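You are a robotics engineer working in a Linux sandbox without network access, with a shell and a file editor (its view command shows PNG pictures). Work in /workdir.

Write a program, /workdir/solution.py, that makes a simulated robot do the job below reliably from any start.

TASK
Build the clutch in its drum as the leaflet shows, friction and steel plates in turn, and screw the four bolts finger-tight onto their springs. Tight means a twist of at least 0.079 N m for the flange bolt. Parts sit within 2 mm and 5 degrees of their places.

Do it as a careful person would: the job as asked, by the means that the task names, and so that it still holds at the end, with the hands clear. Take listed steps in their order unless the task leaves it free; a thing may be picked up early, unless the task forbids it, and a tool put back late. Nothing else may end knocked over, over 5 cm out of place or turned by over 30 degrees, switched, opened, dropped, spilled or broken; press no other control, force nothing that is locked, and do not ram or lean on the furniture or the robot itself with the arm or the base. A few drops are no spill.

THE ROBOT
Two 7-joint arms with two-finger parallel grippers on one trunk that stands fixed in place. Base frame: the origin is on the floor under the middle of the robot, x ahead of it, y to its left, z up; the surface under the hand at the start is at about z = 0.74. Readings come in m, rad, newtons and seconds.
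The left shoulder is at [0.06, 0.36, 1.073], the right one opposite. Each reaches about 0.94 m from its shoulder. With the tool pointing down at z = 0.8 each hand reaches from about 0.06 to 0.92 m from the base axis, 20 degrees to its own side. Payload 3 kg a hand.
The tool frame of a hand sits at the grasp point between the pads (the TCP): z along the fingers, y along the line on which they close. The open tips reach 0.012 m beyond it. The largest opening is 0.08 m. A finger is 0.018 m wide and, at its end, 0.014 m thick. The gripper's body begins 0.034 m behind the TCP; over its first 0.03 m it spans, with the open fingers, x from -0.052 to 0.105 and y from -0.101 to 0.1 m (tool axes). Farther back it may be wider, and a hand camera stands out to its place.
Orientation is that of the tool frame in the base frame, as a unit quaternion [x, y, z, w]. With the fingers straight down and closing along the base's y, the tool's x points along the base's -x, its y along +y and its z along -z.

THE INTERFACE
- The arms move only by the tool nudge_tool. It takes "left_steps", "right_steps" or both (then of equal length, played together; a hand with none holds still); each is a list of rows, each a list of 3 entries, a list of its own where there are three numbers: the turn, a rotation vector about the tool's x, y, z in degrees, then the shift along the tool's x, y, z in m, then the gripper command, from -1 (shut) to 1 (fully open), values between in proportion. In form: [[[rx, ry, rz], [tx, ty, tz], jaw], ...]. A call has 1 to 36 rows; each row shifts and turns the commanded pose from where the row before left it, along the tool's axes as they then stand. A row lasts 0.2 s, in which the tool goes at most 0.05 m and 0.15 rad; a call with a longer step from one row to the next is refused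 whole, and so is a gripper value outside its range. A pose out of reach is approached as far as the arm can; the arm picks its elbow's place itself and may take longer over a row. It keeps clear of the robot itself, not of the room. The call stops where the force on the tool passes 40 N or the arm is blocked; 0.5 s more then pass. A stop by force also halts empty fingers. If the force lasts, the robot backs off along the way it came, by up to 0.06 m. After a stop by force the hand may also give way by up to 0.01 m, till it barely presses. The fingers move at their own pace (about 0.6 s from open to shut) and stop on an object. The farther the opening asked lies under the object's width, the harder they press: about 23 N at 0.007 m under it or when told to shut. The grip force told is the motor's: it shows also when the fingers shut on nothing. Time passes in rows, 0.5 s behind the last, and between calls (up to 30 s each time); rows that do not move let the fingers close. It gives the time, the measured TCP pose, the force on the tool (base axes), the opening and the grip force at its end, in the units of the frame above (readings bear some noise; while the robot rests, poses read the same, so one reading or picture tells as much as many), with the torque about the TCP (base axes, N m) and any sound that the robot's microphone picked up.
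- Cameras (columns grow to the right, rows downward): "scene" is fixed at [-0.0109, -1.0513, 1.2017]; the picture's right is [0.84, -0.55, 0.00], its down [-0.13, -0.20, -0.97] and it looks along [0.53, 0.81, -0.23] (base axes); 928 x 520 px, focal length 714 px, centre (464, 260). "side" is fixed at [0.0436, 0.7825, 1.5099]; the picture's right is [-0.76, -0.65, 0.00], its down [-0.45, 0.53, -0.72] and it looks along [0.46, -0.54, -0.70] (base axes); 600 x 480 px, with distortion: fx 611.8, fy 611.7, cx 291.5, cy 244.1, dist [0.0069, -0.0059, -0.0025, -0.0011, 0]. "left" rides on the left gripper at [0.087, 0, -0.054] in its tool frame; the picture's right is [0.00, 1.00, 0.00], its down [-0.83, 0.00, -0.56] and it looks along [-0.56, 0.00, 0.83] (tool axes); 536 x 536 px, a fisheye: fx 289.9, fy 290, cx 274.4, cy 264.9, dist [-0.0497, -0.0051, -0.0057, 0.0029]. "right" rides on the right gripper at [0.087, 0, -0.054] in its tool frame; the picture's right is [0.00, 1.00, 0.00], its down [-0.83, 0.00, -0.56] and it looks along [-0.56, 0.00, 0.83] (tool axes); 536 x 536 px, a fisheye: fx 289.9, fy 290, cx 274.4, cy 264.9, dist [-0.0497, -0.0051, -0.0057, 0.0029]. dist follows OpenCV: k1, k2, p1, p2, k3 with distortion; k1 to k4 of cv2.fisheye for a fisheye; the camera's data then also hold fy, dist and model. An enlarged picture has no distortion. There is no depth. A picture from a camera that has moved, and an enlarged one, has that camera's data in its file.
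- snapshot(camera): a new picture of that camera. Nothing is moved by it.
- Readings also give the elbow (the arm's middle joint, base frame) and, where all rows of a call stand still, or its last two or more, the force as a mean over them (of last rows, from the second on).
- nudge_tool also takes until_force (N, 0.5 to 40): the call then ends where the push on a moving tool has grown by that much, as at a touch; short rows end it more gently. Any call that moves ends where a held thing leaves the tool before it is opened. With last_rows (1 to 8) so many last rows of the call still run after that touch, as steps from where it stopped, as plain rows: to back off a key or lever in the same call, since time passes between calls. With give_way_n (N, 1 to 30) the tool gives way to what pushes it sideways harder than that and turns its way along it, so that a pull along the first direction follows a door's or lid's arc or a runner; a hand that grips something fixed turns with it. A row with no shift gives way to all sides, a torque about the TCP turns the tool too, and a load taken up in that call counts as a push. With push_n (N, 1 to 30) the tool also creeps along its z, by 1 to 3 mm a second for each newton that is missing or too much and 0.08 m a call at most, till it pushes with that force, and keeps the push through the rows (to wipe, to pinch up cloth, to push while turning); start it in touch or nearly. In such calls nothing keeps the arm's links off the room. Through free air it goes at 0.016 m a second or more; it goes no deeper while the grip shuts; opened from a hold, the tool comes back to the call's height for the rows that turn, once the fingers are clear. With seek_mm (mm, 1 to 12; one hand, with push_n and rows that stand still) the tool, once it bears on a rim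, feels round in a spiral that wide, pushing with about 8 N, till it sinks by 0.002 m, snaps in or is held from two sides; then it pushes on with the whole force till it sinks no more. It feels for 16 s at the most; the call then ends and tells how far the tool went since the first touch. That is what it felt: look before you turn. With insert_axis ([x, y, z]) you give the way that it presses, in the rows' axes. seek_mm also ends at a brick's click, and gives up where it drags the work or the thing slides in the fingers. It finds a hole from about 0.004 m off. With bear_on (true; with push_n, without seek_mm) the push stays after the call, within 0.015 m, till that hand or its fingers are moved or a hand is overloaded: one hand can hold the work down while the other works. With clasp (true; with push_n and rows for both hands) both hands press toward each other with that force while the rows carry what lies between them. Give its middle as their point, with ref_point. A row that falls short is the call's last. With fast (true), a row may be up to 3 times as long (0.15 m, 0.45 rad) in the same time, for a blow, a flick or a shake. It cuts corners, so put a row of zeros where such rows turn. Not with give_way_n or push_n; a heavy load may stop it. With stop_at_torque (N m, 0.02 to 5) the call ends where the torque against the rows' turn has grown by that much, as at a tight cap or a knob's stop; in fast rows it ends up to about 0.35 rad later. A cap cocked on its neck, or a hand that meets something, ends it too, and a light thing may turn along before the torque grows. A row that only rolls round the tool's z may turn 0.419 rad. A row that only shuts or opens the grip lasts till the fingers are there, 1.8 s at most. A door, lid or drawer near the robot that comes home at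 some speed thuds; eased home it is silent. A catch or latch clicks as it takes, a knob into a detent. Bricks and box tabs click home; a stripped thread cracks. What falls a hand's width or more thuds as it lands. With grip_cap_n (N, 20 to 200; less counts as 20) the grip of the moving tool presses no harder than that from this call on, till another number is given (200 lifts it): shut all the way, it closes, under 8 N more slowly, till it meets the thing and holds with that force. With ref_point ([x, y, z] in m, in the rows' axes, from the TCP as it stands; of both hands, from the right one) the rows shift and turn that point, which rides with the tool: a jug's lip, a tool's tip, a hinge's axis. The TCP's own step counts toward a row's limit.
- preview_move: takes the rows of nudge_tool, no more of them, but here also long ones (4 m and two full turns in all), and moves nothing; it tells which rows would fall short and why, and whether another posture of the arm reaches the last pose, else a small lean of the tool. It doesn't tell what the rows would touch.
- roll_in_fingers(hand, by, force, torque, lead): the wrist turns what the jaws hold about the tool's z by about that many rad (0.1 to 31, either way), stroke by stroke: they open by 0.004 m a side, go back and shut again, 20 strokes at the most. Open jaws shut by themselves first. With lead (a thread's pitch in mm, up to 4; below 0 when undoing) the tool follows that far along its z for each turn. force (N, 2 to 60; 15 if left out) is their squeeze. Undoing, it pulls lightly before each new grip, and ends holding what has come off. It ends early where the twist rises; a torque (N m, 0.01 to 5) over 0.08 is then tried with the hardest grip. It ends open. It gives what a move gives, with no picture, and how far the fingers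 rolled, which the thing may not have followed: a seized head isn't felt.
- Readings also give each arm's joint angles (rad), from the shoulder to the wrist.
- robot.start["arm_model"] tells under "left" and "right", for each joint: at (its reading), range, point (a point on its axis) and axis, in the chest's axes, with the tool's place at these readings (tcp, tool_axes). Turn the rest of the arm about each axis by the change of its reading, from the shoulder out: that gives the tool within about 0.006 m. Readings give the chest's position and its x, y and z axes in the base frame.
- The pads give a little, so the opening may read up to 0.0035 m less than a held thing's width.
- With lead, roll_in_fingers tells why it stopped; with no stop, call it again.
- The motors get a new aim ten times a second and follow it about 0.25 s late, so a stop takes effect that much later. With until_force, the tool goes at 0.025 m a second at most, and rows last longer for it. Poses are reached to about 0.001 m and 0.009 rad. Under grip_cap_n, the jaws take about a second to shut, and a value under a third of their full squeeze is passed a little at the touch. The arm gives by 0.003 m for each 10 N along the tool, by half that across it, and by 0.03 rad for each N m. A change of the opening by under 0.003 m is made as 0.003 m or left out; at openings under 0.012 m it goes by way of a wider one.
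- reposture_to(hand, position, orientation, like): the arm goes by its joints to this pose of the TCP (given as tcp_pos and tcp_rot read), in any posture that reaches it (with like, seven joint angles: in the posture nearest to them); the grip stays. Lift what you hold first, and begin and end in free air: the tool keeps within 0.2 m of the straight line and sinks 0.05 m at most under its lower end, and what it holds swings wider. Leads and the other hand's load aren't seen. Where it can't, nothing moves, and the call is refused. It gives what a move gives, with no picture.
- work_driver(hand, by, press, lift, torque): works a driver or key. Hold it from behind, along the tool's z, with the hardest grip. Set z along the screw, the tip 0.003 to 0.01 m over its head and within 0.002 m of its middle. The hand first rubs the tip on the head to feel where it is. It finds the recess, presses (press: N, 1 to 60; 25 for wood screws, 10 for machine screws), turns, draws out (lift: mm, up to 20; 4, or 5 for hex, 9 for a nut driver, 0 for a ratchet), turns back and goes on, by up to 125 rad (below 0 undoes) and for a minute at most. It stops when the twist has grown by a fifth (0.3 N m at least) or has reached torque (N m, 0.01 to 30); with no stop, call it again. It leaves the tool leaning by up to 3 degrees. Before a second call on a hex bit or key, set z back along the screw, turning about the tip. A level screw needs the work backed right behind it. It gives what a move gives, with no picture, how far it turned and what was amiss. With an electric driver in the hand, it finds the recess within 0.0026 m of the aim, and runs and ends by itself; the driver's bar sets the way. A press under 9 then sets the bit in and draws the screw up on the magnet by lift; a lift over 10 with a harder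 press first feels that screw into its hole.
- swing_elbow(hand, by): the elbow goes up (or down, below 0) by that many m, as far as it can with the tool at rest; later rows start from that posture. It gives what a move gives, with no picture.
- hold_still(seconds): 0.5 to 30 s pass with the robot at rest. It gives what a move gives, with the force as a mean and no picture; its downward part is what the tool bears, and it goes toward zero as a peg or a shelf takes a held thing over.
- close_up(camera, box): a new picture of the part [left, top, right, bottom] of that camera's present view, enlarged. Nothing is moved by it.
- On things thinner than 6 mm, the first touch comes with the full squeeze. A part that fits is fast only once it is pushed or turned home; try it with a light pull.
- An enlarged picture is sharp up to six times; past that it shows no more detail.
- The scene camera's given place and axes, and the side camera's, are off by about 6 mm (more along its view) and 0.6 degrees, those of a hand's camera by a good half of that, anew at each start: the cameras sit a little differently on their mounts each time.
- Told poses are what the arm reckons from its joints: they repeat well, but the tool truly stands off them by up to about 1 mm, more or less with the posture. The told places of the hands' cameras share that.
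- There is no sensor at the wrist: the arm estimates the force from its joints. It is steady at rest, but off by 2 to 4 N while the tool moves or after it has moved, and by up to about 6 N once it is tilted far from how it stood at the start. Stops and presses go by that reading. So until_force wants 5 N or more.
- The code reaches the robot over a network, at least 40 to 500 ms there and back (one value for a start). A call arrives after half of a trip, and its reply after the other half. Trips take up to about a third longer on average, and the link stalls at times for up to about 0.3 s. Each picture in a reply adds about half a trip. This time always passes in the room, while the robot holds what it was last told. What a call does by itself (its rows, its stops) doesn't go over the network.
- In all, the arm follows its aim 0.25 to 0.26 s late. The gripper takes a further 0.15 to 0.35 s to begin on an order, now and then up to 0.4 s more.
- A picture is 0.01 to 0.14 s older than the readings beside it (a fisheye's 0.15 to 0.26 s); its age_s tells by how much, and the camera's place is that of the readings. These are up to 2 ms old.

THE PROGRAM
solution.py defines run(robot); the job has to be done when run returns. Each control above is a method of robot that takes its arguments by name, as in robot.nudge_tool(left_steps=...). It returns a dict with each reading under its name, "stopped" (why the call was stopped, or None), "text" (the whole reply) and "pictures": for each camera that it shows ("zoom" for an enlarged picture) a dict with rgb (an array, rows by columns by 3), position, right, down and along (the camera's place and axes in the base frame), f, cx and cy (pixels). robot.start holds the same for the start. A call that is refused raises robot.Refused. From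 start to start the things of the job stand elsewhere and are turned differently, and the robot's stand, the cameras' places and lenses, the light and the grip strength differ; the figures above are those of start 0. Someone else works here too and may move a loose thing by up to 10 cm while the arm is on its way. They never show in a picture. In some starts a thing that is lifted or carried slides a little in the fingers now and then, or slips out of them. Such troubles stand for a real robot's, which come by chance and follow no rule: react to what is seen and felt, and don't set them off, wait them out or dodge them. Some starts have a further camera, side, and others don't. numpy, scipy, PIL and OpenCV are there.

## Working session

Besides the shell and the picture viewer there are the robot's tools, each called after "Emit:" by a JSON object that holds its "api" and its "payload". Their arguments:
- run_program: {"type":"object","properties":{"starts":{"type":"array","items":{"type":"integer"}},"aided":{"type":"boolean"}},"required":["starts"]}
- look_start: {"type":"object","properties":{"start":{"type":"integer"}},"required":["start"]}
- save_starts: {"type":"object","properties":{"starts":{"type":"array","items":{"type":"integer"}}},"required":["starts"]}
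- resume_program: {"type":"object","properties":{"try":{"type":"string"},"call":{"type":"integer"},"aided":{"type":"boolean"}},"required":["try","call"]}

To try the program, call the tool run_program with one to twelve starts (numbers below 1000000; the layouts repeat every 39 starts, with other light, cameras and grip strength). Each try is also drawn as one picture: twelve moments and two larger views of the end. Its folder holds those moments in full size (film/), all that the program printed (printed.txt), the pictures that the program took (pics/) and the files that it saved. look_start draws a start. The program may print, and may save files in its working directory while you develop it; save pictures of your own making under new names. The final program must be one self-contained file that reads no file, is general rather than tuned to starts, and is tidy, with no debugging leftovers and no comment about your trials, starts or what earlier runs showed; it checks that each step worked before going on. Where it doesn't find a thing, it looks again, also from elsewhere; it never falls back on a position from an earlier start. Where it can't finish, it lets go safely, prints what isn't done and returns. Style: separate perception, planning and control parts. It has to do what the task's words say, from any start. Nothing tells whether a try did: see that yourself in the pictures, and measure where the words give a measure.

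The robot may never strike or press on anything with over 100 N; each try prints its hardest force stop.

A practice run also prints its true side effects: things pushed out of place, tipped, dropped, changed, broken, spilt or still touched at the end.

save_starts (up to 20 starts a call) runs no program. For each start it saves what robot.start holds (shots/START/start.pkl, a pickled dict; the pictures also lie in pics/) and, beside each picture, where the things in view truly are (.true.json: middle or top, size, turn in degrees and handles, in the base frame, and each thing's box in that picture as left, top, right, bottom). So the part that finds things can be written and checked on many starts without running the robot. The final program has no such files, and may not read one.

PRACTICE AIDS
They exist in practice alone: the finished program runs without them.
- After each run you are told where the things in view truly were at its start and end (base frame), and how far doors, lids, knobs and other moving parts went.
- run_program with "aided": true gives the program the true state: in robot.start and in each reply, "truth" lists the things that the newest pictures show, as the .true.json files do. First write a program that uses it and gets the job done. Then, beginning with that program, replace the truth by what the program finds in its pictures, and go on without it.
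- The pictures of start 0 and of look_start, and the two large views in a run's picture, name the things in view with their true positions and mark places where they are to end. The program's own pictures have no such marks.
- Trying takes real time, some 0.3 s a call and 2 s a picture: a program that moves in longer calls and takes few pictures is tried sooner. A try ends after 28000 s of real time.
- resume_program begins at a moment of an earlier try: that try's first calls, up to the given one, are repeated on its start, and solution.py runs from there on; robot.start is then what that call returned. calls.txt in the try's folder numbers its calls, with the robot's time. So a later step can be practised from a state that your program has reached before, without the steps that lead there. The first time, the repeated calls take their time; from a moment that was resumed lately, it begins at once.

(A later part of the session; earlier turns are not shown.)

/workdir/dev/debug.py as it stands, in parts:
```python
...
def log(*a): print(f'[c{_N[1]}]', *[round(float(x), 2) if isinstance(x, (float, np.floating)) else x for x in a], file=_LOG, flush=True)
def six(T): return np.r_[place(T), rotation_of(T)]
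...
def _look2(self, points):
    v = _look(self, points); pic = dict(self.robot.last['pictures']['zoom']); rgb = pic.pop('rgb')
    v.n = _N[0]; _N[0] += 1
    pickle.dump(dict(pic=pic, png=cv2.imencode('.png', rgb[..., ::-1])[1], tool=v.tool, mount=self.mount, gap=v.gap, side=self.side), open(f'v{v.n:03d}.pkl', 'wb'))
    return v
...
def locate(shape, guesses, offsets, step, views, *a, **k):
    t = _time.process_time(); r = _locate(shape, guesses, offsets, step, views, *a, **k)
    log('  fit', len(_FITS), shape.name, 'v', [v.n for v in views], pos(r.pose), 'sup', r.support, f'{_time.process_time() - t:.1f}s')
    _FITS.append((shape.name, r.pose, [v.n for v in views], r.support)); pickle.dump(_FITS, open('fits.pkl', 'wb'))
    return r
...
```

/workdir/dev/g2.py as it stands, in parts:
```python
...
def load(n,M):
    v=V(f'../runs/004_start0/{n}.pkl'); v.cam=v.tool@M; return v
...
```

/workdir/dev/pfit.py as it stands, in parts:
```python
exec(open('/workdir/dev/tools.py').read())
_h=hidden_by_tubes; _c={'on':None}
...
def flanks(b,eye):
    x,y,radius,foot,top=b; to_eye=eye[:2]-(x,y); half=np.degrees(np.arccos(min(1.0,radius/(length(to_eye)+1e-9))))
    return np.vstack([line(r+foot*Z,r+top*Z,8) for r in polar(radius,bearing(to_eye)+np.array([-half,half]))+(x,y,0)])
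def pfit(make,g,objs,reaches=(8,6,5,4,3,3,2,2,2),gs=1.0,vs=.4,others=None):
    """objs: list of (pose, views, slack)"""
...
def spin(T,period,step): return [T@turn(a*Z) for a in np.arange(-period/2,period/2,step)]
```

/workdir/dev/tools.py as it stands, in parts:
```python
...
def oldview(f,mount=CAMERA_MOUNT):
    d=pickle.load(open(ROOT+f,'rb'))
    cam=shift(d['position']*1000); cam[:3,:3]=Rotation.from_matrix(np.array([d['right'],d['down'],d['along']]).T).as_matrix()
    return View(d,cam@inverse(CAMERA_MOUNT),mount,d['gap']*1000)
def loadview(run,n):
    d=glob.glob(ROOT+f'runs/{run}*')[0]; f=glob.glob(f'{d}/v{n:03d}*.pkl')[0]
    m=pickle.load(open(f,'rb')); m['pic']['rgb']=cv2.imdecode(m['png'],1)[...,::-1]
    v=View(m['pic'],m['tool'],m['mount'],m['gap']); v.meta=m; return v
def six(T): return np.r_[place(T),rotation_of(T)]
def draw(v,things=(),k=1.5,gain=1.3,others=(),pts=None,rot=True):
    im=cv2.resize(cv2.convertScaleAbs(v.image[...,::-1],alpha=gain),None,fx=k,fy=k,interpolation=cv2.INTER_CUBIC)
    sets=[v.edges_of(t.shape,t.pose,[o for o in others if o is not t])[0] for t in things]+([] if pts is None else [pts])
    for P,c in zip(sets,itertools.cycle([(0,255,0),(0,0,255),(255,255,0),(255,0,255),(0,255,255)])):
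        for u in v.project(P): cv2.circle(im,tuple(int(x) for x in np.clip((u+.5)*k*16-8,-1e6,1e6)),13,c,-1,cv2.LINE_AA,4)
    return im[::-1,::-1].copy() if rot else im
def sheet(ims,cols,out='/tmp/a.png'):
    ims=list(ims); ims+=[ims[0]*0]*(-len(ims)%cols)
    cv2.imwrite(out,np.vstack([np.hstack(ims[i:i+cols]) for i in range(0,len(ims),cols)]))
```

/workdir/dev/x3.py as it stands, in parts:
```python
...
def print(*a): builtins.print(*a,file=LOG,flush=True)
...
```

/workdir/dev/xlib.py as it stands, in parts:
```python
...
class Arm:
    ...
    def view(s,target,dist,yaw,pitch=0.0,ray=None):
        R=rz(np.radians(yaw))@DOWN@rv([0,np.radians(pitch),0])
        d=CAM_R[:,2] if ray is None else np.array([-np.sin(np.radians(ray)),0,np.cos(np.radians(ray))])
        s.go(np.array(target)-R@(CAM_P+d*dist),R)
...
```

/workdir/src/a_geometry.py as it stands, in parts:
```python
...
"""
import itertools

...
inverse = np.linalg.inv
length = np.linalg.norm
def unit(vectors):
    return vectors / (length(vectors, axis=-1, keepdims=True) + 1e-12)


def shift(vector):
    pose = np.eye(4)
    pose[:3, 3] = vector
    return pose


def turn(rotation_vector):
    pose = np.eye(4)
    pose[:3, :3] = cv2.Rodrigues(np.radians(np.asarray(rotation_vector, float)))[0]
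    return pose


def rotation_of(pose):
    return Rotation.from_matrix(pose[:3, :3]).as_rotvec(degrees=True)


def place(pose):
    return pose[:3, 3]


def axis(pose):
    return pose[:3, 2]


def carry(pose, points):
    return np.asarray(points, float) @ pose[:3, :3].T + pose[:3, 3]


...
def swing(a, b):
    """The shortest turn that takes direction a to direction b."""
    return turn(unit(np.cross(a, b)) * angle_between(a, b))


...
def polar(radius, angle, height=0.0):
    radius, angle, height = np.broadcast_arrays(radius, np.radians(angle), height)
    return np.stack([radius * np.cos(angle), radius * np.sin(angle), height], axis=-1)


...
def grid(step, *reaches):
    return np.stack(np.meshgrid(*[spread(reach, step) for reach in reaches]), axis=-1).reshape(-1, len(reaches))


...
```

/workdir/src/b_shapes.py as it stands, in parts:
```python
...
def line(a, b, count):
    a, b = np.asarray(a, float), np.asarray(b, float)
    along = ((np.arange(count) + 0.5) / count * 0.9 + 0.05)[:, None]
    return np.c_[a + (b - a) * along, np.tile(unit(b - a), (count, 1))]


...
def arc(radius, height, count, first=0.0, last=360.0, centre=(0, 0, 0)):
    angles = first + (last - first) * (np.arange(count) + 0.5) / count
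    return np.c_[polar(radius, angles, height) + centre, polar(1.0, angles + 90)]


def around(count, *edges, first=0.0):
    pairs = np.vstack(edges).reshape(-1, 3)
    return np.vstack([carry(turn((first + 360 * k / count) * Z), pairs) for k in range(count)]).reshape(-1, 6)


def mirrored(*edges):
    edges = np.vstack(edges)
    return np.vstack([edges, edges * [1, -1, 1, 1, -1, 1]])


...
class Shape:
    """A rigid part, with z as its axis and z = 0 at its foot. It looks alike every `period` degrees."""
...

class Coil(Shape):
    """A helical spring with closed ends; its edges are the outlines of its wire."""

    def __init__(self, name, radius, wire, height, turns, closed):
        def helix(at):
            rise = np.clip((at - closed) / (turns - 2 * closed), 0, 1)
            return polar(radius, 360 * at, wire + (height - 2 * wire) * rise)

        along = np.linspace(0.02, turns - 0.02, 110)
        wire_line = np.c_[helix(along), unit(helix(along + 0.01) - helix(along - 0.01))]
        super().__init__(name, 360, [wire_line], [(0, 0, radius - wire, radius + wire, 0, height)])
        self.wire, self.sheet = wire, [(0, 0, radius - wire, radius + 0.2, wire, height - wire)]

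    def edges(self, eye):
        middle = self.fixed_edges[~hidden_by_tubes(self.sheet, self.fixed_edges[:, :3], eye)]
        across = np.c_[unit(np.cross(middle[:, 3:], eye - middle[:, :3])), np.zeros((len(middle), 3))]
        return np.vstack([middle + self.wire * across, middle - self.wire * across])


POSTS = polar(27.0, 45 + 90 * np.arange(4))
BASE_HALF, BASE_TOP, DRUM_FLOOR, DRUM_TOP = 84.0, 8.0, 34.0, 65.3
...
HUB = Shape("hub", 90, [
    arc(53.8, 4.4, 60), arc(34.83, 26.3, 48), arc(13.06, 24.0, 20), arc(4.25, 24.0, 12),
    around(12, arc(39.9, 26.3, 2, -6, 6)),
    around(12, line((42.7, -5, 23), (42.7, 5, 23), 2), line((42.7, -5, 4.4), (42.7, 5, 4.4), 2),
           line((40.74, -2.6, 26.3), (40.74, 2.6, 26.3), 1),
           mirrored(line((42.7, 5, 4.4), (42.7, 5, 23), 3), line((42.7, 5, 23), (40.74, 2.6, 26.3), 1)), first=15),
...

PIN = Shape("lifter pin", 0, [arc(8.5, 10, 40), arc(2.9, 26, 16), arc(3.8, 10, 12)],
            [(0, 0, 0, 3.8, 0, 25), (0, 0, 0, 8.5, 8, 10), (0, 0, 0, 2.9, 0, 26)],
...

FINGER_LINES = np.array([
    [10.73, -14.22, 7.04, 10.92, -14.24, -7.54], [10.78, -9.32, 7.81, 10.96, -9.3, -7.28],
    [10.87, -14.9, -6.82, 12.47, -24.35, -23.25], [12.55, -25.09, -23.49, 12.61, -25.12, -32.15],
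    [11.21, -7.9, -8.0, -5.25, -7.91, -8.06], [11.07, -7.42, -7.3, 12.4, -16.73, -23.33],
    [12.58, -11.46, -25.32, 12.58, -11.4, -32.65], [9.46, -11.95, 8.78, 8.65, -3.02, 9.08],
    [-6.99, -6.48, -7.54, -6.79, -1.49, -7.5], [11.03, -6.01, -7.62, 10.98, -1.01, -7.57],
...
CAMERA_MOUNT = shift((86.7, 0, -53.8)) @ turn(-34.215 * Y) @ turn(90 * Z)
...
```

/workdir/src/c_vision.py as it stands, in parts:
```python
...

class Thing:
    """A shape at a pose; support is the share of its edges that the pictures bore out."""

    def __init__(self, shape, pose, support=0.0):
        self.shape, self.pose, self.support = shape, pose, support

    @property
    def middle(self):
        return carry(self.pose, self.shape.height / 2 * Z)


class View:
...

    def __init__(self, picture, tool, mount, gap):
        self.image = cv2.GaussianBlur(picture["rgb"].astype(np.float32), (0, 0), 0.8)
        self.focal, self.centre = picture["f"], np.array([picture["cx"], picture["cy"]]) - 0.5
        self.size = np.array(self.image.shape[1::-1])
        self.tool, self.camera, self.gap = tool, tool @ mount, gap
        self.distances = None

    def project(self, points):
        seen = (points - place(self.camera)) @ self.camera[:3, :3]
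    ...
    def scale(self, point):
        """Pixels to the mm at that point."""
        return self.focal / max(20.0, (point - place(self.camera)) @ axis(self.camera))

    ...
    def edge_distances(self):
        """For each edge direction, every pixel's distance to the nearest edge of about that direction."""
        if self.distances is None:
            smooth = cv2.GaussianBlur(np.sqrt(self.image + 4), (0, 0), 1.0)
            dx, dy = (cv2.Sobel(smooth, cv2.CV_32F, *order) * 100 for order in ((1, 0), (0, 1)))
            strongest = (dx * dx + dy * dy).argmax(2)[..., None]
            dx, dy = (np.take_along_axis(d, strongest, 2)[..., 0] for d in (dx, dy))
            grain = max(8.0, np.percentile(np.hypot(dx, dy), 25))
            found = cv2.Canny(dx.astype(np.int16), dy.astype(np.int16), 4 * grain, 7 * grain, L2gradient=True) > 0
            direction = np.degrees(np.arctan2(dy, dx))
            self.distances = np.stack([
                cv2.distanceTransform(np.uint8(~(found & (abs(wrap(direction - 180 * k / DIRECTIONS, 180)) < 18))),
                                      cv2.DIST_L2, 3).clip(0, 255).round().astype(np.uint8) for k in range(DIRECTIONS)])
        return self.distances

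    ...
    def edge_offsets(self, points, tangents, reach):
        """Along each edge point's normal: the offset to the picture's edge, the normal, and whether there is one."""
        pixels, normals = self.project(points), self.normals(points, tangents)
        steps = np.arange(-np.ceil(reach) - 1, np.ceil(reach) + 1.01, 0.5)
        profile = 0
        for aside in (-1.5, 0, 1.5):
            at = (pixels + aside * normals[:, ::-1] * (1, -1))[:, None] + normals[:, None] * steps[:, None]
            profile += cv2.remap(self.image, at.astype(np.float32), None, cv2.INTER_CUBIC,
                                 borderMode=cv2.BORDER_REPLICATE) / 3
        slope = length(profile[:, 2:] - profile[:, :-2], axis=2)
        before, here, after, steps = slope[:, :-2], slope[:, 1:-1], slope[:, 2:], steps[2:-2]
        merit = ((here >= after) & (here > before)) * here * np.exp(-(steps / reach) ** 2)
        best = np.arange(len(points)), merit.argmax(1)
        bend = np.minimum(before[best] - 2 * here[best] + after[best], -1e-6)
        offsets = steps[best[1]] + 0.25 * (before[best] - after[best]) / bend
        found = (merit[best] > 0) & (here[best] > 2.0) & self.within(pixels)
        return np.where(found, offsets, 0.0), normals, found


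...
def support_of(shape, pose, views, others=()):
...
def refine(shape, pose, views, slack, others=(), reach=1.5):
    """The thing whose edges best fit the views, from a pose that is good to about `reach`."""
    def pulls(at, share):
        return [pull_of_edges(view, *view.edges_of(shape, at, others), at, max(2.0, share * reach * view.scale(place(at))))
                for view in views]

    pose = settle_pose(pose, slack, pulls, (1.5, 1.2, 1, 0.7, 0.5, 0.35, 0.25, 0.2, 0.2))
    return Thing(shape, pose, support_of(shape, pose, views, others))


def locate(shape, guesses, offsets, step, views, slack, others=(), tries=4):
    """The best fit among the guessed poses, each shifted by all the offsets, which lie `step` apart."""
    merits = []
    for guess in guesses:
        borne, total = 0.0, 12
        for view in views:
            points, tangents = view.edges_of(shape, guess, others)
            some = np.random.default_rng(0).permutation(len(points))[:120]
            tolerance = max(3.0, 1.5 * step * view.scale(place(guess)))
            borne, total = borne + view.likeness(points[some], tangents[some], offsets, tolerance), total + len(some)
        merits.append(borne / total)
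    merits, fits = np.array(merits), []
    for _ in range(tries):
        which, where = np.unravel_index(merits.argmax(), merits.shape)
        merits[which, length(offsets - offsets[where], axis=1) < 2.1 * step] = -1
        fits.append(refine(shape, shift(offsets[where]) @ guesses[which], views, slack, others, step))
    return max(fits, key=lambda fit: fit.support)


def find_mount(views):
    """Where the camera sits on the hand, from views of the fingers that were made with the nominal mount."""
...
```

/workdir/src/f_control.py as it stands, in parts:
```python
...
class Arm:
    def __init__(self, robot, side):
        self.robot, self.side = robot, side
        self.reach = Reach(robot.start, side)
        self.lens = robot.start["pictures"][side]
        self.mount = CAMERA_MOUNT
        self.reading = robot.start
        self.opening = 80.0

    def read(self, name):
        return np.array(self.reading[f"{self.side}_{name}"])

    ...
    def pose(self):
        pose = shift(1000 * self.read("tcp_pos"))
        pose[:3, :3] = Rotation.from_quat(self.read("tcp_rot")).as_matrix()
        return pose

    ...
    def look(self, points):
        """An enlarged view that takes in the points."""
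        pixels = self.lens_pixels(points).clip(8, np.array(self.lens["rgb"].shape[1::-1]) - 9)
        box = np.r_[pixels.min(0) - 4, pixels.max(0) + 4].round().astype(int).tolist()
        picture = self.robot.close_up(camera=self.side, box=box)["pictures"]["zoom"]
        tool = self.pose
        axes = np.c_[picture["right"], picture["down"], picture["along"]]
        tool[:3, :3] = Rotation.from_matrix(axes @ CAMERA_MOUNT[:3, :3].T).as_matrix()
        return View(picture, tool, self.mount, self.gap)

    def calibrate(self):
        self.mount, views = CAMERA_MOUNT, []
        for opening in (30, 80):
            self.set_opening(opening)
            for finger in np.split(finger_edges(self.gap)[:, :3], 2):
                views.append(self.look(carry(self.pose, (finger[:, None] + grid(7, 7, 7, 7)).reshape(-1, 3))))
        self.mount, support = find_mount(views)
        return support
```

View /tmp/a.png

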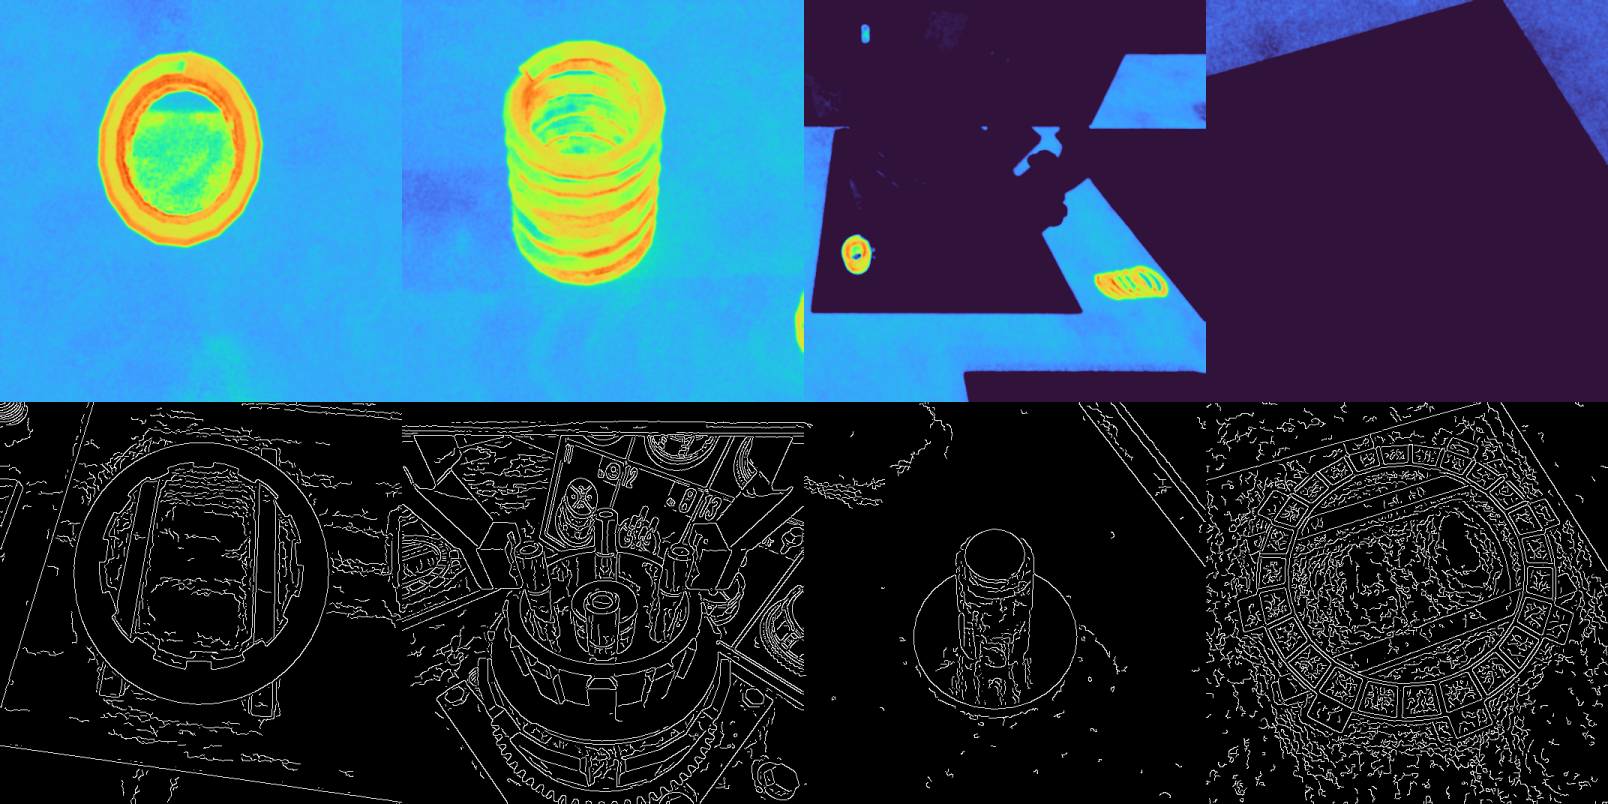

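```bash
cd /workdir && cat > dev/ed.py <<'E'
import re
def sub(f,a,b,n=1):
    f='/workdir/'+f; s=open(f).read(); assert s.count(a)>=1,(f,a); assert n==0 or s.count(a)==n,(f,a,s.count(a)); open(f,'w').write(s.replace(a,b))
def between(f,a,b,new):
    f='/workdir/'+f; s=open(f).read(); i=s.index(a); j=s.index(b,i+1) if b else len(s); open(f,'w').write(s[:i]+new+s[j:])
E
cat > /tmp/t.py <<'E'
exec(open('/workdir/dev/ed.py').read())
between('src/b_shapes.py','class Coil','POSTS =','''class Coil(Shape):
    """A spring. It is known by the outline of its blue patch, as its turns give too many like edges."""

    def __init__(self, name, radius, wire, height):
        rims = [arc(radius, level, 40) for level in (1.4 * wire, height - 1.4 * wire)]
        super().__init__(name, 0, rims, [(0, 0, radius - wire, radius + wire, 0, height)],
                         [(0, 0, radius + 0.85 * wire, 2 * wire, height - 2 * wire)])
        self.wire = wire

    def edges(self, eye):
        points, tangents = self.fixed_edges[:, :3], self.fixed_edges[:, 3:]
        sight, outward = eye - points, unit(points * (1, 1, 0))
        endward = np.sign(points[:, 2:] - self.height / 2) * Z
        across = unit(np.cross(tangents, sight))
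        across *= np.sign((across * (outward + endward)).sum(1, keepdims=True))
        on_outline = ((sight * outward).sum(1) > 0) != ((sight * endward).sum(1) > 0)
        return np.vstack([np.c_[points + self.wire * across, tangents][on_outline], flanks(self.barrels[0], eye)])


''')
between('src/b_shapes.py','PIN = Shape','FINGER_LINES','''PIN = Shape("lifter pin", 0, [arc(8.98, 9.1, 40), arc(8.98, 7, 20), arc(3, 25.9, 20), arc(3.35, 0, 10)],
            [(0, 0, 0, 3.97, 0, 24), (0, 0, 0, 9, 7, 9.1), (0, 0, 0, 3, 0, 26)],
            [(0, 0, 3.97, 9.1, 24), (0, 0, 3.97, 1, 7)])

BOLT = Shape("bolt", 60, [
    arc(9.48, 19.85, 36), arc(9.4, 18.1, 36), arc(2.9, 0.8, 10),
    around(6, line((6, -3.46, 27.85), (6, 3.46, 27.85), 5), line((6, 3.46, 20), (6, 3.46, 27.8), 3))],
    [(0, 0, 0, 2.95, 0, 20), (0, 0, 0, 9.5, 18.1, 19.85), (0, 0, 0, 6.2, 18.1, 27.85)], [(0, 0, 2.95, 1, 18)])

SPRING = Coil("spring", 7.22, 1.0, 26.0)

RAIL_INNER, RAIL_OUTER, RAIL_END = 24.0, 32.0, 56.0
RAILS = Shape("rails", 180, [around(2, mirrored(
    line((0, RAIL_INNER, 0), (RAIL_END, RAIL_INNER, 0), 14), line((0, RAIL_OUTER, 0), (RAIL_END, RAIL_OUTER, 0), 14),
    line((RAIL_END, RAIL_INNER, 0), (RAIL_END, RAIL_OUTER, 0), 3)))], [(0, 0, 0, 64, -8, 0)])

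''')
between('src/c_vision.py','            smooth = cv2.Gauss','            direction =','''            smooth = cv2.GaussianBlur(np.sqrt(self.image + 4), (0, 0), 1.0)
            fine = np.stack([cv2.Sobel(smooth, cv2.CV_32F, *order) * 100 for order in ((1, 0), (0, 1))])
            broad = np.stack([cv2.GaussianBlur(slope, (0, 0), 3.0) for slope in fine])
            strongest = (fine * fine).sum(0).argmax(2)[None, ..., None]
            fine, broad = (np.take_along_axis(slopes, strongest, 3)[..., 0] for slopes in (fine, broad))
            grain, (dx, dy) = max(4.0, np.percentile(length(fine - broad, axis=0), 35)), fine
            found = cv2.Canny(dx.astype(np.int16), dy.astype(np.int16), 2.5 * grain, 4 * grain, L2gradient=True) > 0
            found &= length(fine, axis=0) - length(broad, axis=0) > 1.6 * grain
''')
sub('src/c_vision.py','def __init__(self, picture, tool, mount, gap):','def __init__(self, picture, tool, mount, gap, table_colour):')
sub('src/c_vision.py','''        self.distances = None

''','''        self.table_colour, self.distances, self.blue_view = table_colour, None, None

    def chroma(self):
        """How much redder and how much bluer than the table each pixel is, as log ratios to green."""
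        logs = np.log((cv2.GaussianBlur(self.image, (0, 0), 0.8) + 6) / (self.table_colour + 6))
        return logs[..., 0] - logs[..., 1], logs[..., 2] - logs[..., 1]

    def showing(self, shape, point):
        """The view in which that shape is fitted: for a spring, the filled patches of its blue."""
        if shape is not SPRING:
            return self
        if self.blue_view is None:
            patches = cv2.morphologyEx(np.uint8(self.chroma()[1] > 0.11), cv2.MORPH_OPEN, disc(1))
            patches = cv2.morphologyEx(patches, cv2.MORPH_CLOSE, disc(2 * self.scale(point)))
            cv2.drawContours(patches, cv2.findContours(patches, cv2.RETR_EXTERNAL, cv2.CHAIN_APPROX_SIMPLE)[0], -1, 1, -1)
            self.blue_view = copy.copy(self)
            self.blue_view.image = cv2.GaussianBlur(np.float32(np.dstack([100 * patches] * 3)), (0, 0), 1.5)
            self.blue_view.distances, self.blue_view.blue_view = None, self.blue_view
        return self.blue_view

''')
sub('src/c_vision.py','class Thing:','''def disc(radius):
    size = 2 * max(1, round(radius)) + 1
    return cv2.getStructuringElement(cv2.MORPH_ELLIPSE, (size, size))


class Thing:''')
sub('src/a_geometry.py','import itertools','import copy\nimport itertools')
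sub('src/c_vision.py','''    merits = []
    for guess in guesses:''','''    views, merits = [view.showing(shape, place(guesses[0])) for view in views], []
    for guess in guesses:''')
sub('src/c_vision.py','* here * np.exp(-(steps / reach) ** 2)','* here / (here + 12) * np.exp(-(steps / reach) ** 2)')
sub('src/c_vision.py','(1.5, 1.2, 1, 0.7, 0.5, 0.35, 0.25, 0.2, 0.2)','(1.2, 1, 0.8, 0.6, 0.5, 0.35, 0.25, 0.2, 0.2)')
sub('src/f_control.py','self.mount, self.gap)','self.mount, self.gap, self.table_colour)')
sub('src/f_control.py','''        self.mount = CAMERA_MOUNT
''','''        self.mount, self.table_colour = CAMERA_MOUNT, None
''')
sub('src/f_control.py','''        return support
''','''        self.table_colour = np.median([view.image for view in views], axis=(0, 1, 2))
        return support
''')
sub('dev/debug.py','side=self.side)','side=self.side, tc=self.table_colour)')
sub('dev/tools.py',"d['gap']*1000)","d['gap']*1000,np.array([82,100,117.]))")
sub('dev/tools.py',"m['gap'])","m['gap'],m.get('tc',np.array([82,100,117.])))")
E
python /tmp/t.py; cat > /tmp/t.py <<'E'
exec(open('/workdir/dev/pfit.py').read())
ML,MR=loadview('008',20).meta['mount'],loadview('008',9).meta['mount']
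vs=[oldview(f'runs/004_start0/spr{i}.pkl',ML) for i in range(3)]; ims=[]
for v in vs:
    t=locate(SPRING,[shift((459,87,740))],grid(1,4,4,0),1,[v],(9,9,3,1,1,1)); print(six(t.pose),t.support); ims.append(draw(v,[t],k=.8))
def fric(g):
    ri,ro,a,tr,tw,tz=g
    return Shape('f',45,[around(24, arc(ri, 3, 2, -5.5, 5.5), arc(ro, 3, 2, -5.5, 5.5),mirrored(line(polar(ri, a, 3), polar(ro, a, 3), 2))),around(8, line((tr, -tw, tz), (tr, tw, tz), 5), mirrored(line((55, tw, tz), (tr, tw, tz), 4)))],[(0, 0, 44.5, 54.4, 0, 3)])
def steel(g):
    ro,rn,ri,w=g
    return Shape('s',30,[arc(ro, 2, 84),around(12, arc(rn, 2, 4, 9, 21), line((ri, -w, 2), (ri, w, 2), 4),mirrored(line((ri, w, 2), (rn-.3, w, 2), 2)))],[(0, 0, 43.7, 54.3, 0, 2)])
def truth(s):
    T={}
    for f in glob.glob(f'/workdir/shots/{s}/pics/*.true.json'):
        for t in json.load(open(f))['things']: T[(t['name'],tuple(t['centre']))]=t
    return list(T.values())
for h,name,mk,g in(('left','friction',fric,[44.75,54.4,6.6,62,6.1,2.6]),('right','steel',steel,[54.3,43.7,40.8,4.7])):
    objs=[]
    for s in range(4):
        M,_=find_mount([oldview(f'runs/005_start{s}/{h}_{n}.pkl') for n in('f0a','f0b','f1')])
        t=sorted([t for t in truth(s) if name in t['name']],key=lambda t:t['centre'][0]+abs(abs(t['centre'][1])-0.3))[0]
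        T=shift(np.r_[t['centre'][:2],.757]*1000)@turn(t['yaw']*Z); vs=[oldview(f'runs/005_start{s}/{h}_v{i}.pkl',M) for i in range(7)]
        for v in vs:
            t=locate(mk(g),[T],grid(1,4,4,0),1,[v],(9,9,9,3,3,3),tries=2)
            if s in(0,3): print(s,h,place(t.pose)-place(T),rotation_of(t.pose@inverse(T)),round(t.support,2),place(v.camera)-place(T))
        objs.append((t.pose,vs,(9,9,9,1,1,3)))
    _,o=pfit(mk,g,objs); ims+=[draw(v,[t],k=.8) for v,t,_ in (o[2],)]
v=loadview('008',24); F=pickle.load(open('runs/008_start0/fits.pkl','rb')); g=v.tool@inverse(loadview('008',22).tool)@F[2][1]
t=locate(HUB,[g],grid(1,1,1,1),1,[v],(5,5,5,8,8,8)); print(six(inverse(g)@t.pose),t.support); ims.append(draw(v,[t],k=.8))
sheet(ims,3)
E
python /tmp/t.py
```

```text
[460.19  88.22 740.37  -0.02   0.01  -0.  ] 0.6401435965780332
[458.82  86.9  740.31  -0.12  -0.06  -0.  ] 0.5094194252927906
[459.26  87.01 740.69  -0.43  -0.35  -0.  ] 0.8394423069653847
0 left [ 0.9   0.76 -1.19] [ 0.01 -0.48 -0.94] 0.94 [-20.16  -0.2  196.99]
0 left [ 0.43  0.72 -0.18] [-0.14 -0.72 -0.31] 0.63 [-143.     -0.42  138.  ]
0 left [ 1.12 -0.15 -1.03] [-0.17 -0.39 -0.86] 0.94 [-45.11  52.84 142.3 ]
0 left [-0.16 -0.68  0.33] [ 0.88  0.24 -0.51] 0.65 [ 12.33  85.85 178.69]
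0 left [1.   0.16 0.64] [ 0.2   1.59 -0.29] 0.55 [-52.86  61.24 288.05]
0 left [ 2.29  0.08 -0.32] [ 0.93  0.48 -0.12] 0.66 [-102.55 -123.88  225.74]
0 left [-0.03  1.81 -0.24] [-0.05 -0.41 -0.22] 0.56 [  9.06 -48.21 171.94]
3 left [ 1.49 -0.97 -1.35] [ 0.03 -0.48 -0.34] 0.88 [-20.99   1.49 198.97]
3 left [ 0.79 -0.82 -0.53] [-0.01 -0.47 -0.24] 0.88 [-144.14    1.09  139.1 ]
3 left [ 0.12 -2.18 -1.19] [-0.31 -0.36 -0.09] 0.88 [-44.72  54.2  143.57]
3 left [-1.15 -1.63 -1.18] [-0.42  0.06 -0.06] 0.88 [ 14.48  83.52 180.68]
3 left [ 0.65 -1.38 -1.01] [-0.2  -0.19 -0.3 ] 0.89 [-52.75  61.62 289.58]
3 left [-0.99 -0.61 -0.82] [ 0.32 -0.08 -0.15] 0.89 [-107.03 -125.16  228.1 ]
3 left [ 0.19 -1.03 -0.5 ] [ 0.31 -0.05 -0.48] 0.89 [  6.66 -48.93 173.3 ]
[44.48, 54.16, 6.65, 61.66, 6.06, 2.77]
 res [0.65 0.83 0.83 0.88 0.91 0.89 0.42 1.05 0.95 0.93 0.91 0.91 0.89 0.11 0.36 1.02 1.04 0.83 0.74 1.01 0.14 1.03 0.28 0.68 1.13 0.31 1.08 0.44] z [757.28 757.24 757.31 757.22 757.25 757.27 757.28 756.66 756.63 756.64 756.63 756.69 756.75 756.61 756.29 756.18 756.29 756.28 756.25 756.3  756.22 757.16 757.15 757.22 757.17 757.26 757.04 757.24]
0 right [ 0.94  0.24 -1.92] [ 0.02 -0.31 -0.04] 0.96 [-15.77   0.43 198.55]
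0 right [ 1.03 -0.5  -0.58] [-0.03 -0.28 -0.  ] 0.9 [-139.05   -0.66  141.57]
0 right [-0.07 -1.21 -1.02] [-0.35 -0.27  0.02] 0.91 [-42.04  49.39 144.61]
0 right [-0.67 -1.42 -1.75] [-0.39  0.08  0.08] 0.95 [ 14.29  81.38 180.12]
0 right [ 0.49 -1.5  -2.32] [-0.3  -0.15 -0.05] 0.93 [-50.21  57.72 288.61]
0 right [ 1.2   1.37 -1.16] [ 0.25 -0.18 -0.08] 0.89 [-100.94 -121.34  230.55]
0 right [-0.64  0.69 -1.54] [ 0.48  0.17 -0.07] 0.94 [  8.1  -43.3  172.72]
3 right [ 0.51 -0.33 -1.5 ] [ 0.2  -0.57  0.42] 0.94 [-17.48  -2.2  198.79]
3 right [ 2.04 -0.67 -0.36] [-0.02 -0.49  0.38] 0.91 [-140.73   -0.51  141.46]
3 right [ 0.41 -0.55 -0.29] [-0.36 -0.43  0.6 ] 0.92 [-43.65  51.56 144.33]
3 right [-0.65 -1.81 -1.57] [-0.49  0.15  0.44] 0.94 [ 14.49  82.66 180.32]
3 right [ 0.21 -1.28 -2.88] [-0.52 -0.13  0.19] 0.91 [-50.93  59.58 289.53]
3 right [ 1.57  1.36 -1.47] [ 0.25 -0.26  0.4 ] 0.89 [-103.14 -122.76  227.77]
3 right [-0.43  0.69 -1.26] [0.47 0.06 0.22] 0.93 [  8.72 -45.72 173.43]
[53.73, 43.36, 40.5, 4.65]
 res [1.09 1.18 0.88 1.17 0.88 0.9  0.12 0.94 0.93 0.92 1.02 1.01 0.41 0.17 0.26 1.06 1.03 1.12 1.25 0.72 0.15 0.28 0.66 0.66 0.82 0.35 0.92 0.28] z [757.31 757.17 757.31 757.35 757.26 757.29 757.24 757.34 757.25 757.3  757.33 757.32 757.49 757.24 757.3  757.26 757.33 757.34 757.37 757.56 757.32 757.52 757.47 757.56 757.47 757.55 757.53 757.56]
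[-0.93 -0.88 -1.14  0.17 -0.06 -0.29] 0.38995428215967465
```

View /tmp/a.png

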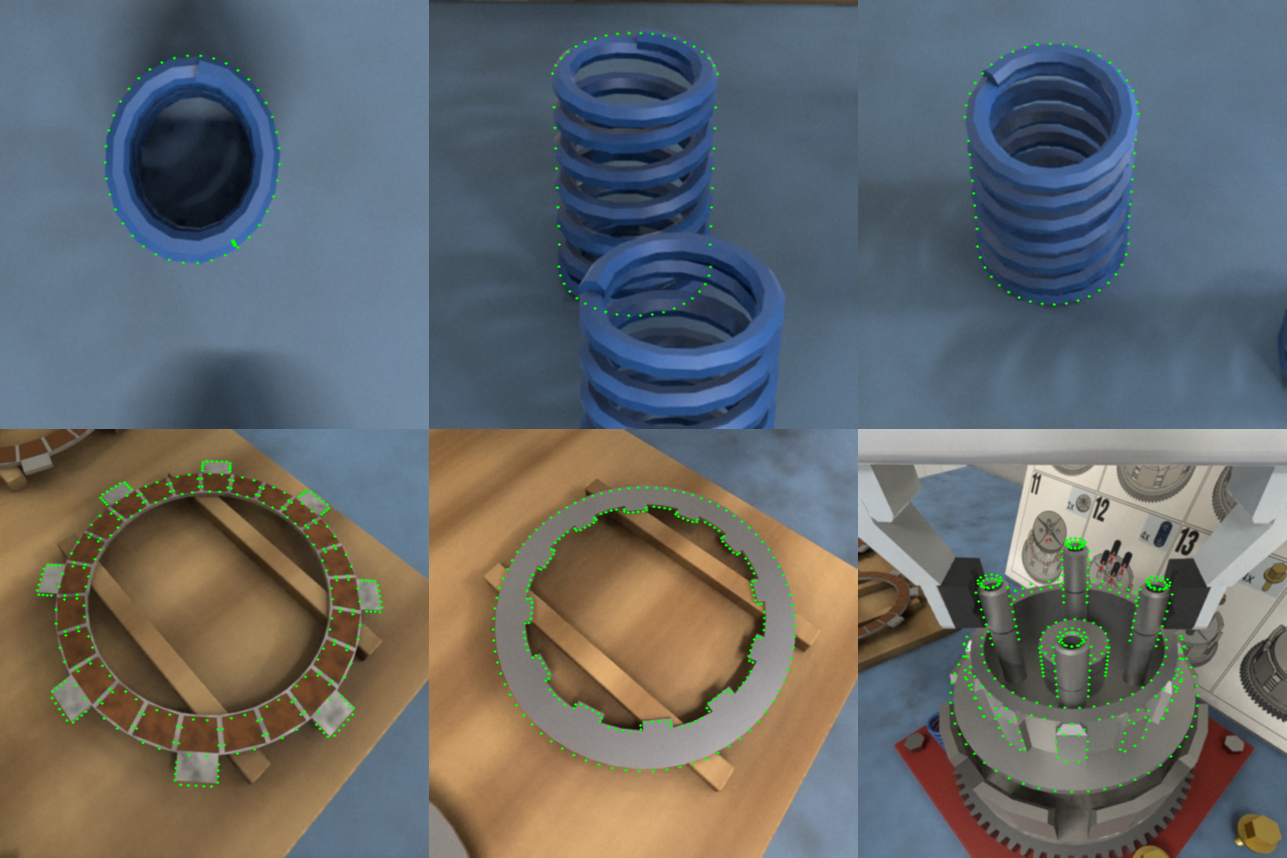

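```bash
cd /workdir && cat > /tmp/t.py <<'E'
exec(open('/workdir/dev/tools.py').read())
v=loadview('008',24); F=pickle.load(open('runs/008_start0/fits.pkl','rb')); g=v.tool@inverse(loadview('008',22).tool)@F[2][1]
print(support_of(HUB,g,[v]))
for r in(.3,.5,1,1.5):
    t=refine(HUB,g,[v],(5,5,5,8,8,8),reach=r); print(r,six(inverse(g)@t.pose),t.support)
t=refine(HUB,g,[v],(5,5,5,8,8,8),reach=.5)
im=draw(v,[t],k=2.2,gain=1.5)[230:1080,170:1020]
e=cv2.resize(np.uint8(v.edge_distances().min(0)==0)*255,None,fx=2.2,fy=2.2)[::-1,::-1][230:1080,170:1020]
sheet([im,cv2.merge([e]*3)],2)
L=FINGER_LINES.reshape(-1,3); T=shift((0,0,3))@turn(.42*Y)@shift((0,0,-3)); print(np.round(carry(T,L).reshape(-1,6),2).tolist())
E
python /tmp/t.py
```

```text
0.3078947167647512
0.3 [ 0.03  0.01  0.03 -0.11  0.1  -0.56] 0.3271929690712377
0.5 [ 0.03  0.01  0.03 -0.11  0.1  -0.56] 0.3271929690712377
1 [ 0.04 -0.01  0.03 -0.18  0.1  -0.58] 0.32456139012386925
1.5 [ 0.04 -0.06  0.03 -0.29  0.13 -0.59] 0.3324561269659745
[[8.78, -14.22, 9.23, 8.86, -14.24, -5.36], [8.83, -9.32, 10.0, 8.9, -9.3, -5.1], [8.81, -14.9, -4.63, 10.29, -24.35, -21.08], [10.37, -25.09, -21.32, 10.37, -25.12, -29.98], [9.15, -7.9, -5.82, -7.31, -7.91, -5.76], [9.01, -7.42, -5.12, 10.22, -16.73, -21.16], [10.39, -11.46, -23.15, 10.33, -11.4, -30.48], [7.52, -11.95, 10.98, 6.71, -3.02, 11.28], [-9.05, -6.48, -5.22, -8.85, -1.49, -5.19], [8.97, -6.01, -5.44, 8.92, -1.01, -5.39], [10.83, -14.08, -22.78, 9.58, -11.59, -22.49]]
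```

View /tmp/a.png

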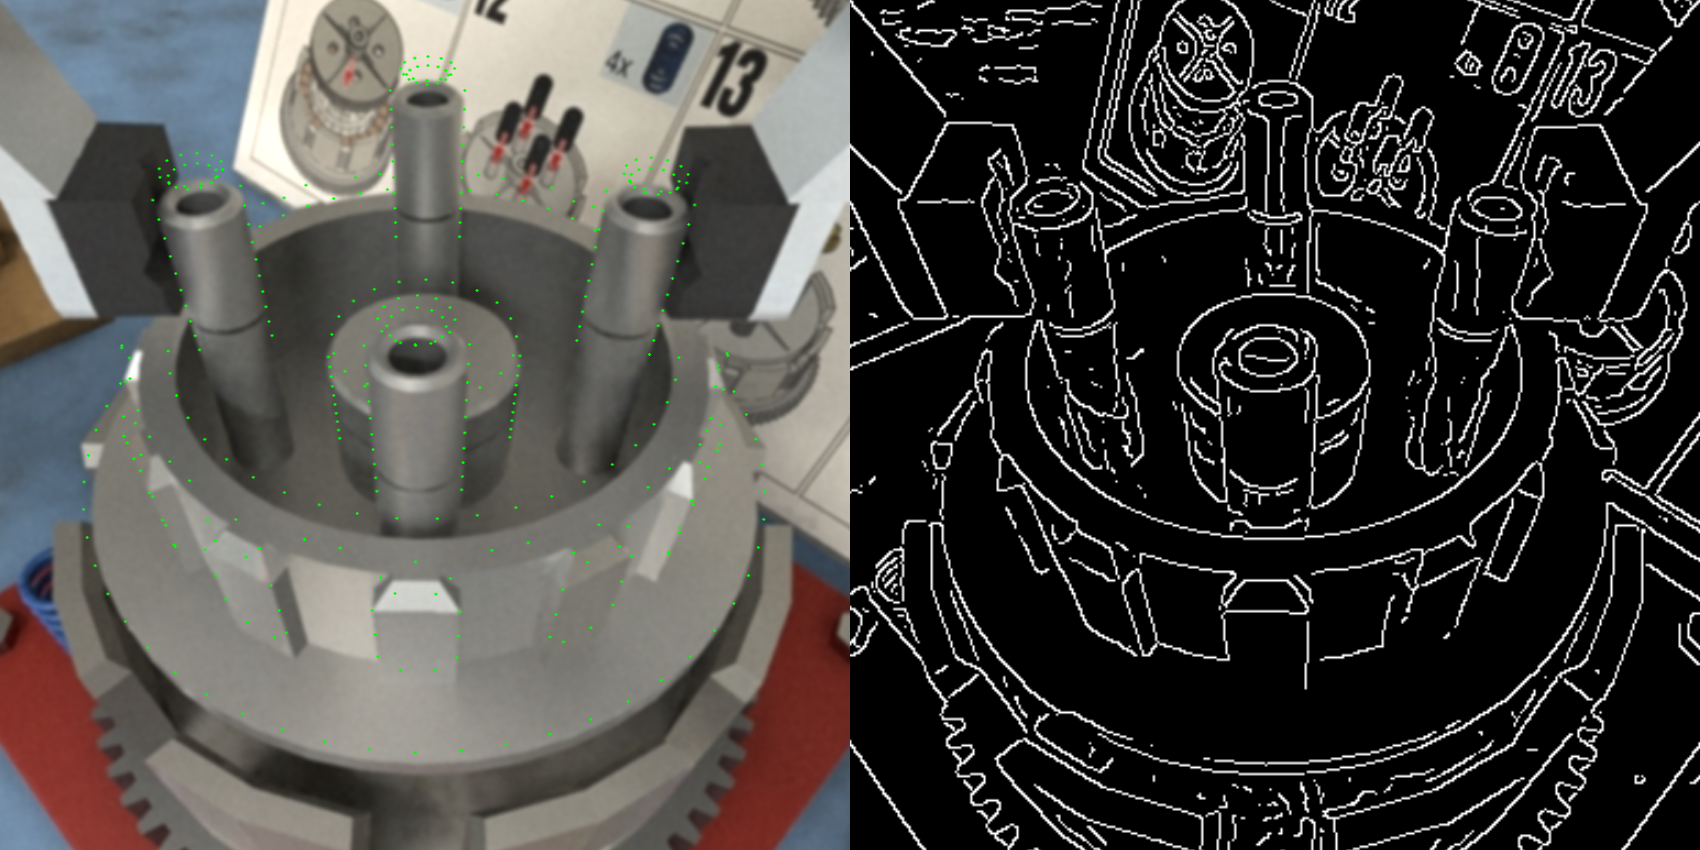

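```bash
cd /workdir && cat > /tmp/t.py <<'E'
exec(open('/workdir/dev/ed.py').read())
between('src/b_shapes.py','FINGER_LINES =','TIP =','''FINGER_LINES = np.array([
    [8.78, -14.22, 9.23, 8.86, -14.24, -5.36], [8.83, -9.32, 10.0, 8.9, -9.3, -5.1],
    [8.81, -14.9, -4.63, 10.29, -24.35, -21.08], [10.37, -25.09, -21.32, 10.37, -25.12, -29.98],
    [9.15, -7.9, -5.82, -7.31, -7.91, -5.76], [9.01, -7.42, -5.12, 10.22, -16.73, -21.16],
    [10.39, -11.46, -23.15, 10.33, -11.4, -30.48], [7.52, -11.95, 10.98, 6.71, -3.02, 11.28],
    [-9.05, -6.48, -5.22, -8.85, -1.49, -5.19], [8.97, -6.01, -5.44, 8.92, -1.01, -5.39],
    [10.83, -14.08, -22.78, 9.58, -11.59, -22.49]])
''')
E
python /tmp/t.py; cat > /tmp/t.py <<'E'
exec(open('/workdir/dev/pfit.py').read())
def fric(g):
    ri,ro,a,tr,tw,tz=g
    return Shape('f',45,[around(24, arc(ri, 3, 2, -5.5, 5.5), arc(ro, 3, 2, -5.5, 5.5),mirrored(line(polar(ri, a, 3), polar(ro, a, 3), 2))),around(8, line((tr, -tw, tz), (tr, tw, tz), 5), mirrored(line((55, tw, tz), (tr, tw, tz), 4)))],[(0, 0, 44.5, 54.4, 0, 3)])
def steel(g):
    ro,rn,ri,w=g
    return Shape('s',30,[arc(ro, 2, 84),around(12, arc(rn, 2, 4, 9, 21), line((ri, -w, 2), (ri, w, 2), 4),mirrored(line((ri, w, 2), (rn-.3, w, 2), 2)))],[(0, 0, 43.7, 54.3, 0, 2)])
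def truth(s):
    T={}
    for f in glob.glob(f'/workdir/shots/{s}/pics/*.true.json'):
        for t in json.load(open(f))['things']: T[(t['name'],tuple(t['centre']))]=t
    return list(T.values())
for h,name,mk,g in(('left','friction',fric,[44.75,54.4,6.6,62,6.1,2.6]),('right','steel',steel,[54.3,43.7,40.8,4.7])):
    objs=[]; Zs=[]; Rs=[]
    for s in range(4):
        M,_=find_mount([oldview(f'runs/005_start{s}/{h}_{n}.pkl') for n in('f0a','f0b','f1')])
        t=sorted([t for t in truth(s) if name in t['name']],key=lambda t:t['centre'][0]+abs(abs(t['centre'][1])-0.3))[0]
        T=shift(np.r_[t['centre'][:2],.757]*1000)@turn(t['yaw']*Z); vs=[oldview(f'runs/005_start{s}/{h}_v{i}.pkl',M) for i in range(7)]; P=[]
        for v in vs:
            t=locate(mk(g),spin(T,2,1),grid(1,3,3,2),1,[v],(9,9,9,3,3,3),tries=2); P.append(np.r_[place(t.pose)-place(T),t.support])
            Zs.append((v.camera[2,3]-757,t.pose[2,3]-757)); Rs.append(rotation_of(swing(Z,axis(t.pose)))@v.tool[:3,:3])
            objs.append((t.pose,[v],(9,9,9,3,3,3)))
        print(s,h,'tilt',np.mean(Rs[-7:],0),'mean',np.mean(P,0),'sd',np.std(P,0))
    print(np.polyfit(*np.array(Zs).T,1)*[100,1])
    _,o=pfit(mk,g,objs,reaches=(3,3,2,2,2))
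E
python /tmp/t.py
```

```text
0 left tilt [-0.05  0.06  0.02] mean [ 0.37  0.39 -0.92  0.93] sd [0.37 0.31 0.27 0.02]
1 left tilt [ 0.01  0.03 -0.  ] mean [ 0.46 -1.19 -1.37  0.93] sd [0.27 0.53 0.54 0.03]
2 left tilt [-0.04  0.09 -0.  ] mean [-0.27  0.84 -1.39  0.93] sd [0.28 0.21 0.09 0.01]
3 left tilt [-0.02  0.02  0.  ] mean [-0.37 -1.12 -0.96  0.88] sd [0.78 0.55 0.3  0.01]
[-0.4  -0.38]
[44.72, 54.42, 6.63, 61.96, 6.08, 2.79]
 res [0.06 0.21 0.11 0.09 0.1  0.17 0.08 0.09 0.22 0.11 0.11 0.09 0.18 0.07 0.07 0.17 0.09 0.08 0.08 0.17 0.09 0.21 0.2  0.14 0.16 0.19 0.16 0.2 ] z [756.09 756.22 756.04 756.25 755.46 755.91 756.08 754.99 755.76 755.96 755.74 754.61 756.08 755.83 755.54 755.52 755.67 755.69 755.62 755.49 755.41 755.92 756.11 755.9  755.85 755.98 755.68 756.69]
0 right tilt [-0.01  0.03 -0.  ] mean [-0.2  -0.22 -1.5   0.93] sd [0.36 0.37 0.49 0.02]
1 right tilt [0.05 0.02 0.  ] mean [ 0.15 -0.27 -1.28  0.92] sd [0.73 0.28 0.5  0.02]
2 right tilt [-0.    0.05  0.  ] mean [-0.22  0.14 -1.35  0.92] sd [0.37 0.29 0.36 0.03]
3 right tilt [ 0.   -0.09 -0.  ] mean [-0.03 -0.27 -1.35  0.93] sd [0.61 0.38 0.86 0.01]
[-0.96  0.48]
[54.21, 43.81, 40.91, 4.68]
 res [0.09 0.08 0.11 0.09 0.1  0.1  0.09 0.19 0.1  0.13 0.12 0.13 0.12 0.14 0.09 0.08 0.09 0.08 0.1  0.1  0.08 0.09 0.09 0.1  0.09 0.1  0.11 0.09] z [755.47 755.95 756.18 755.31 754.78 755.44 755.7  755.4  755.86 756.48 755.2  755.15 756.18 755.83 755.49 755.89 756.2  755.68 755.15 755.66 755.95 755.91 756.36 756.93 755.6  754.18 755.15 756.05]
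```

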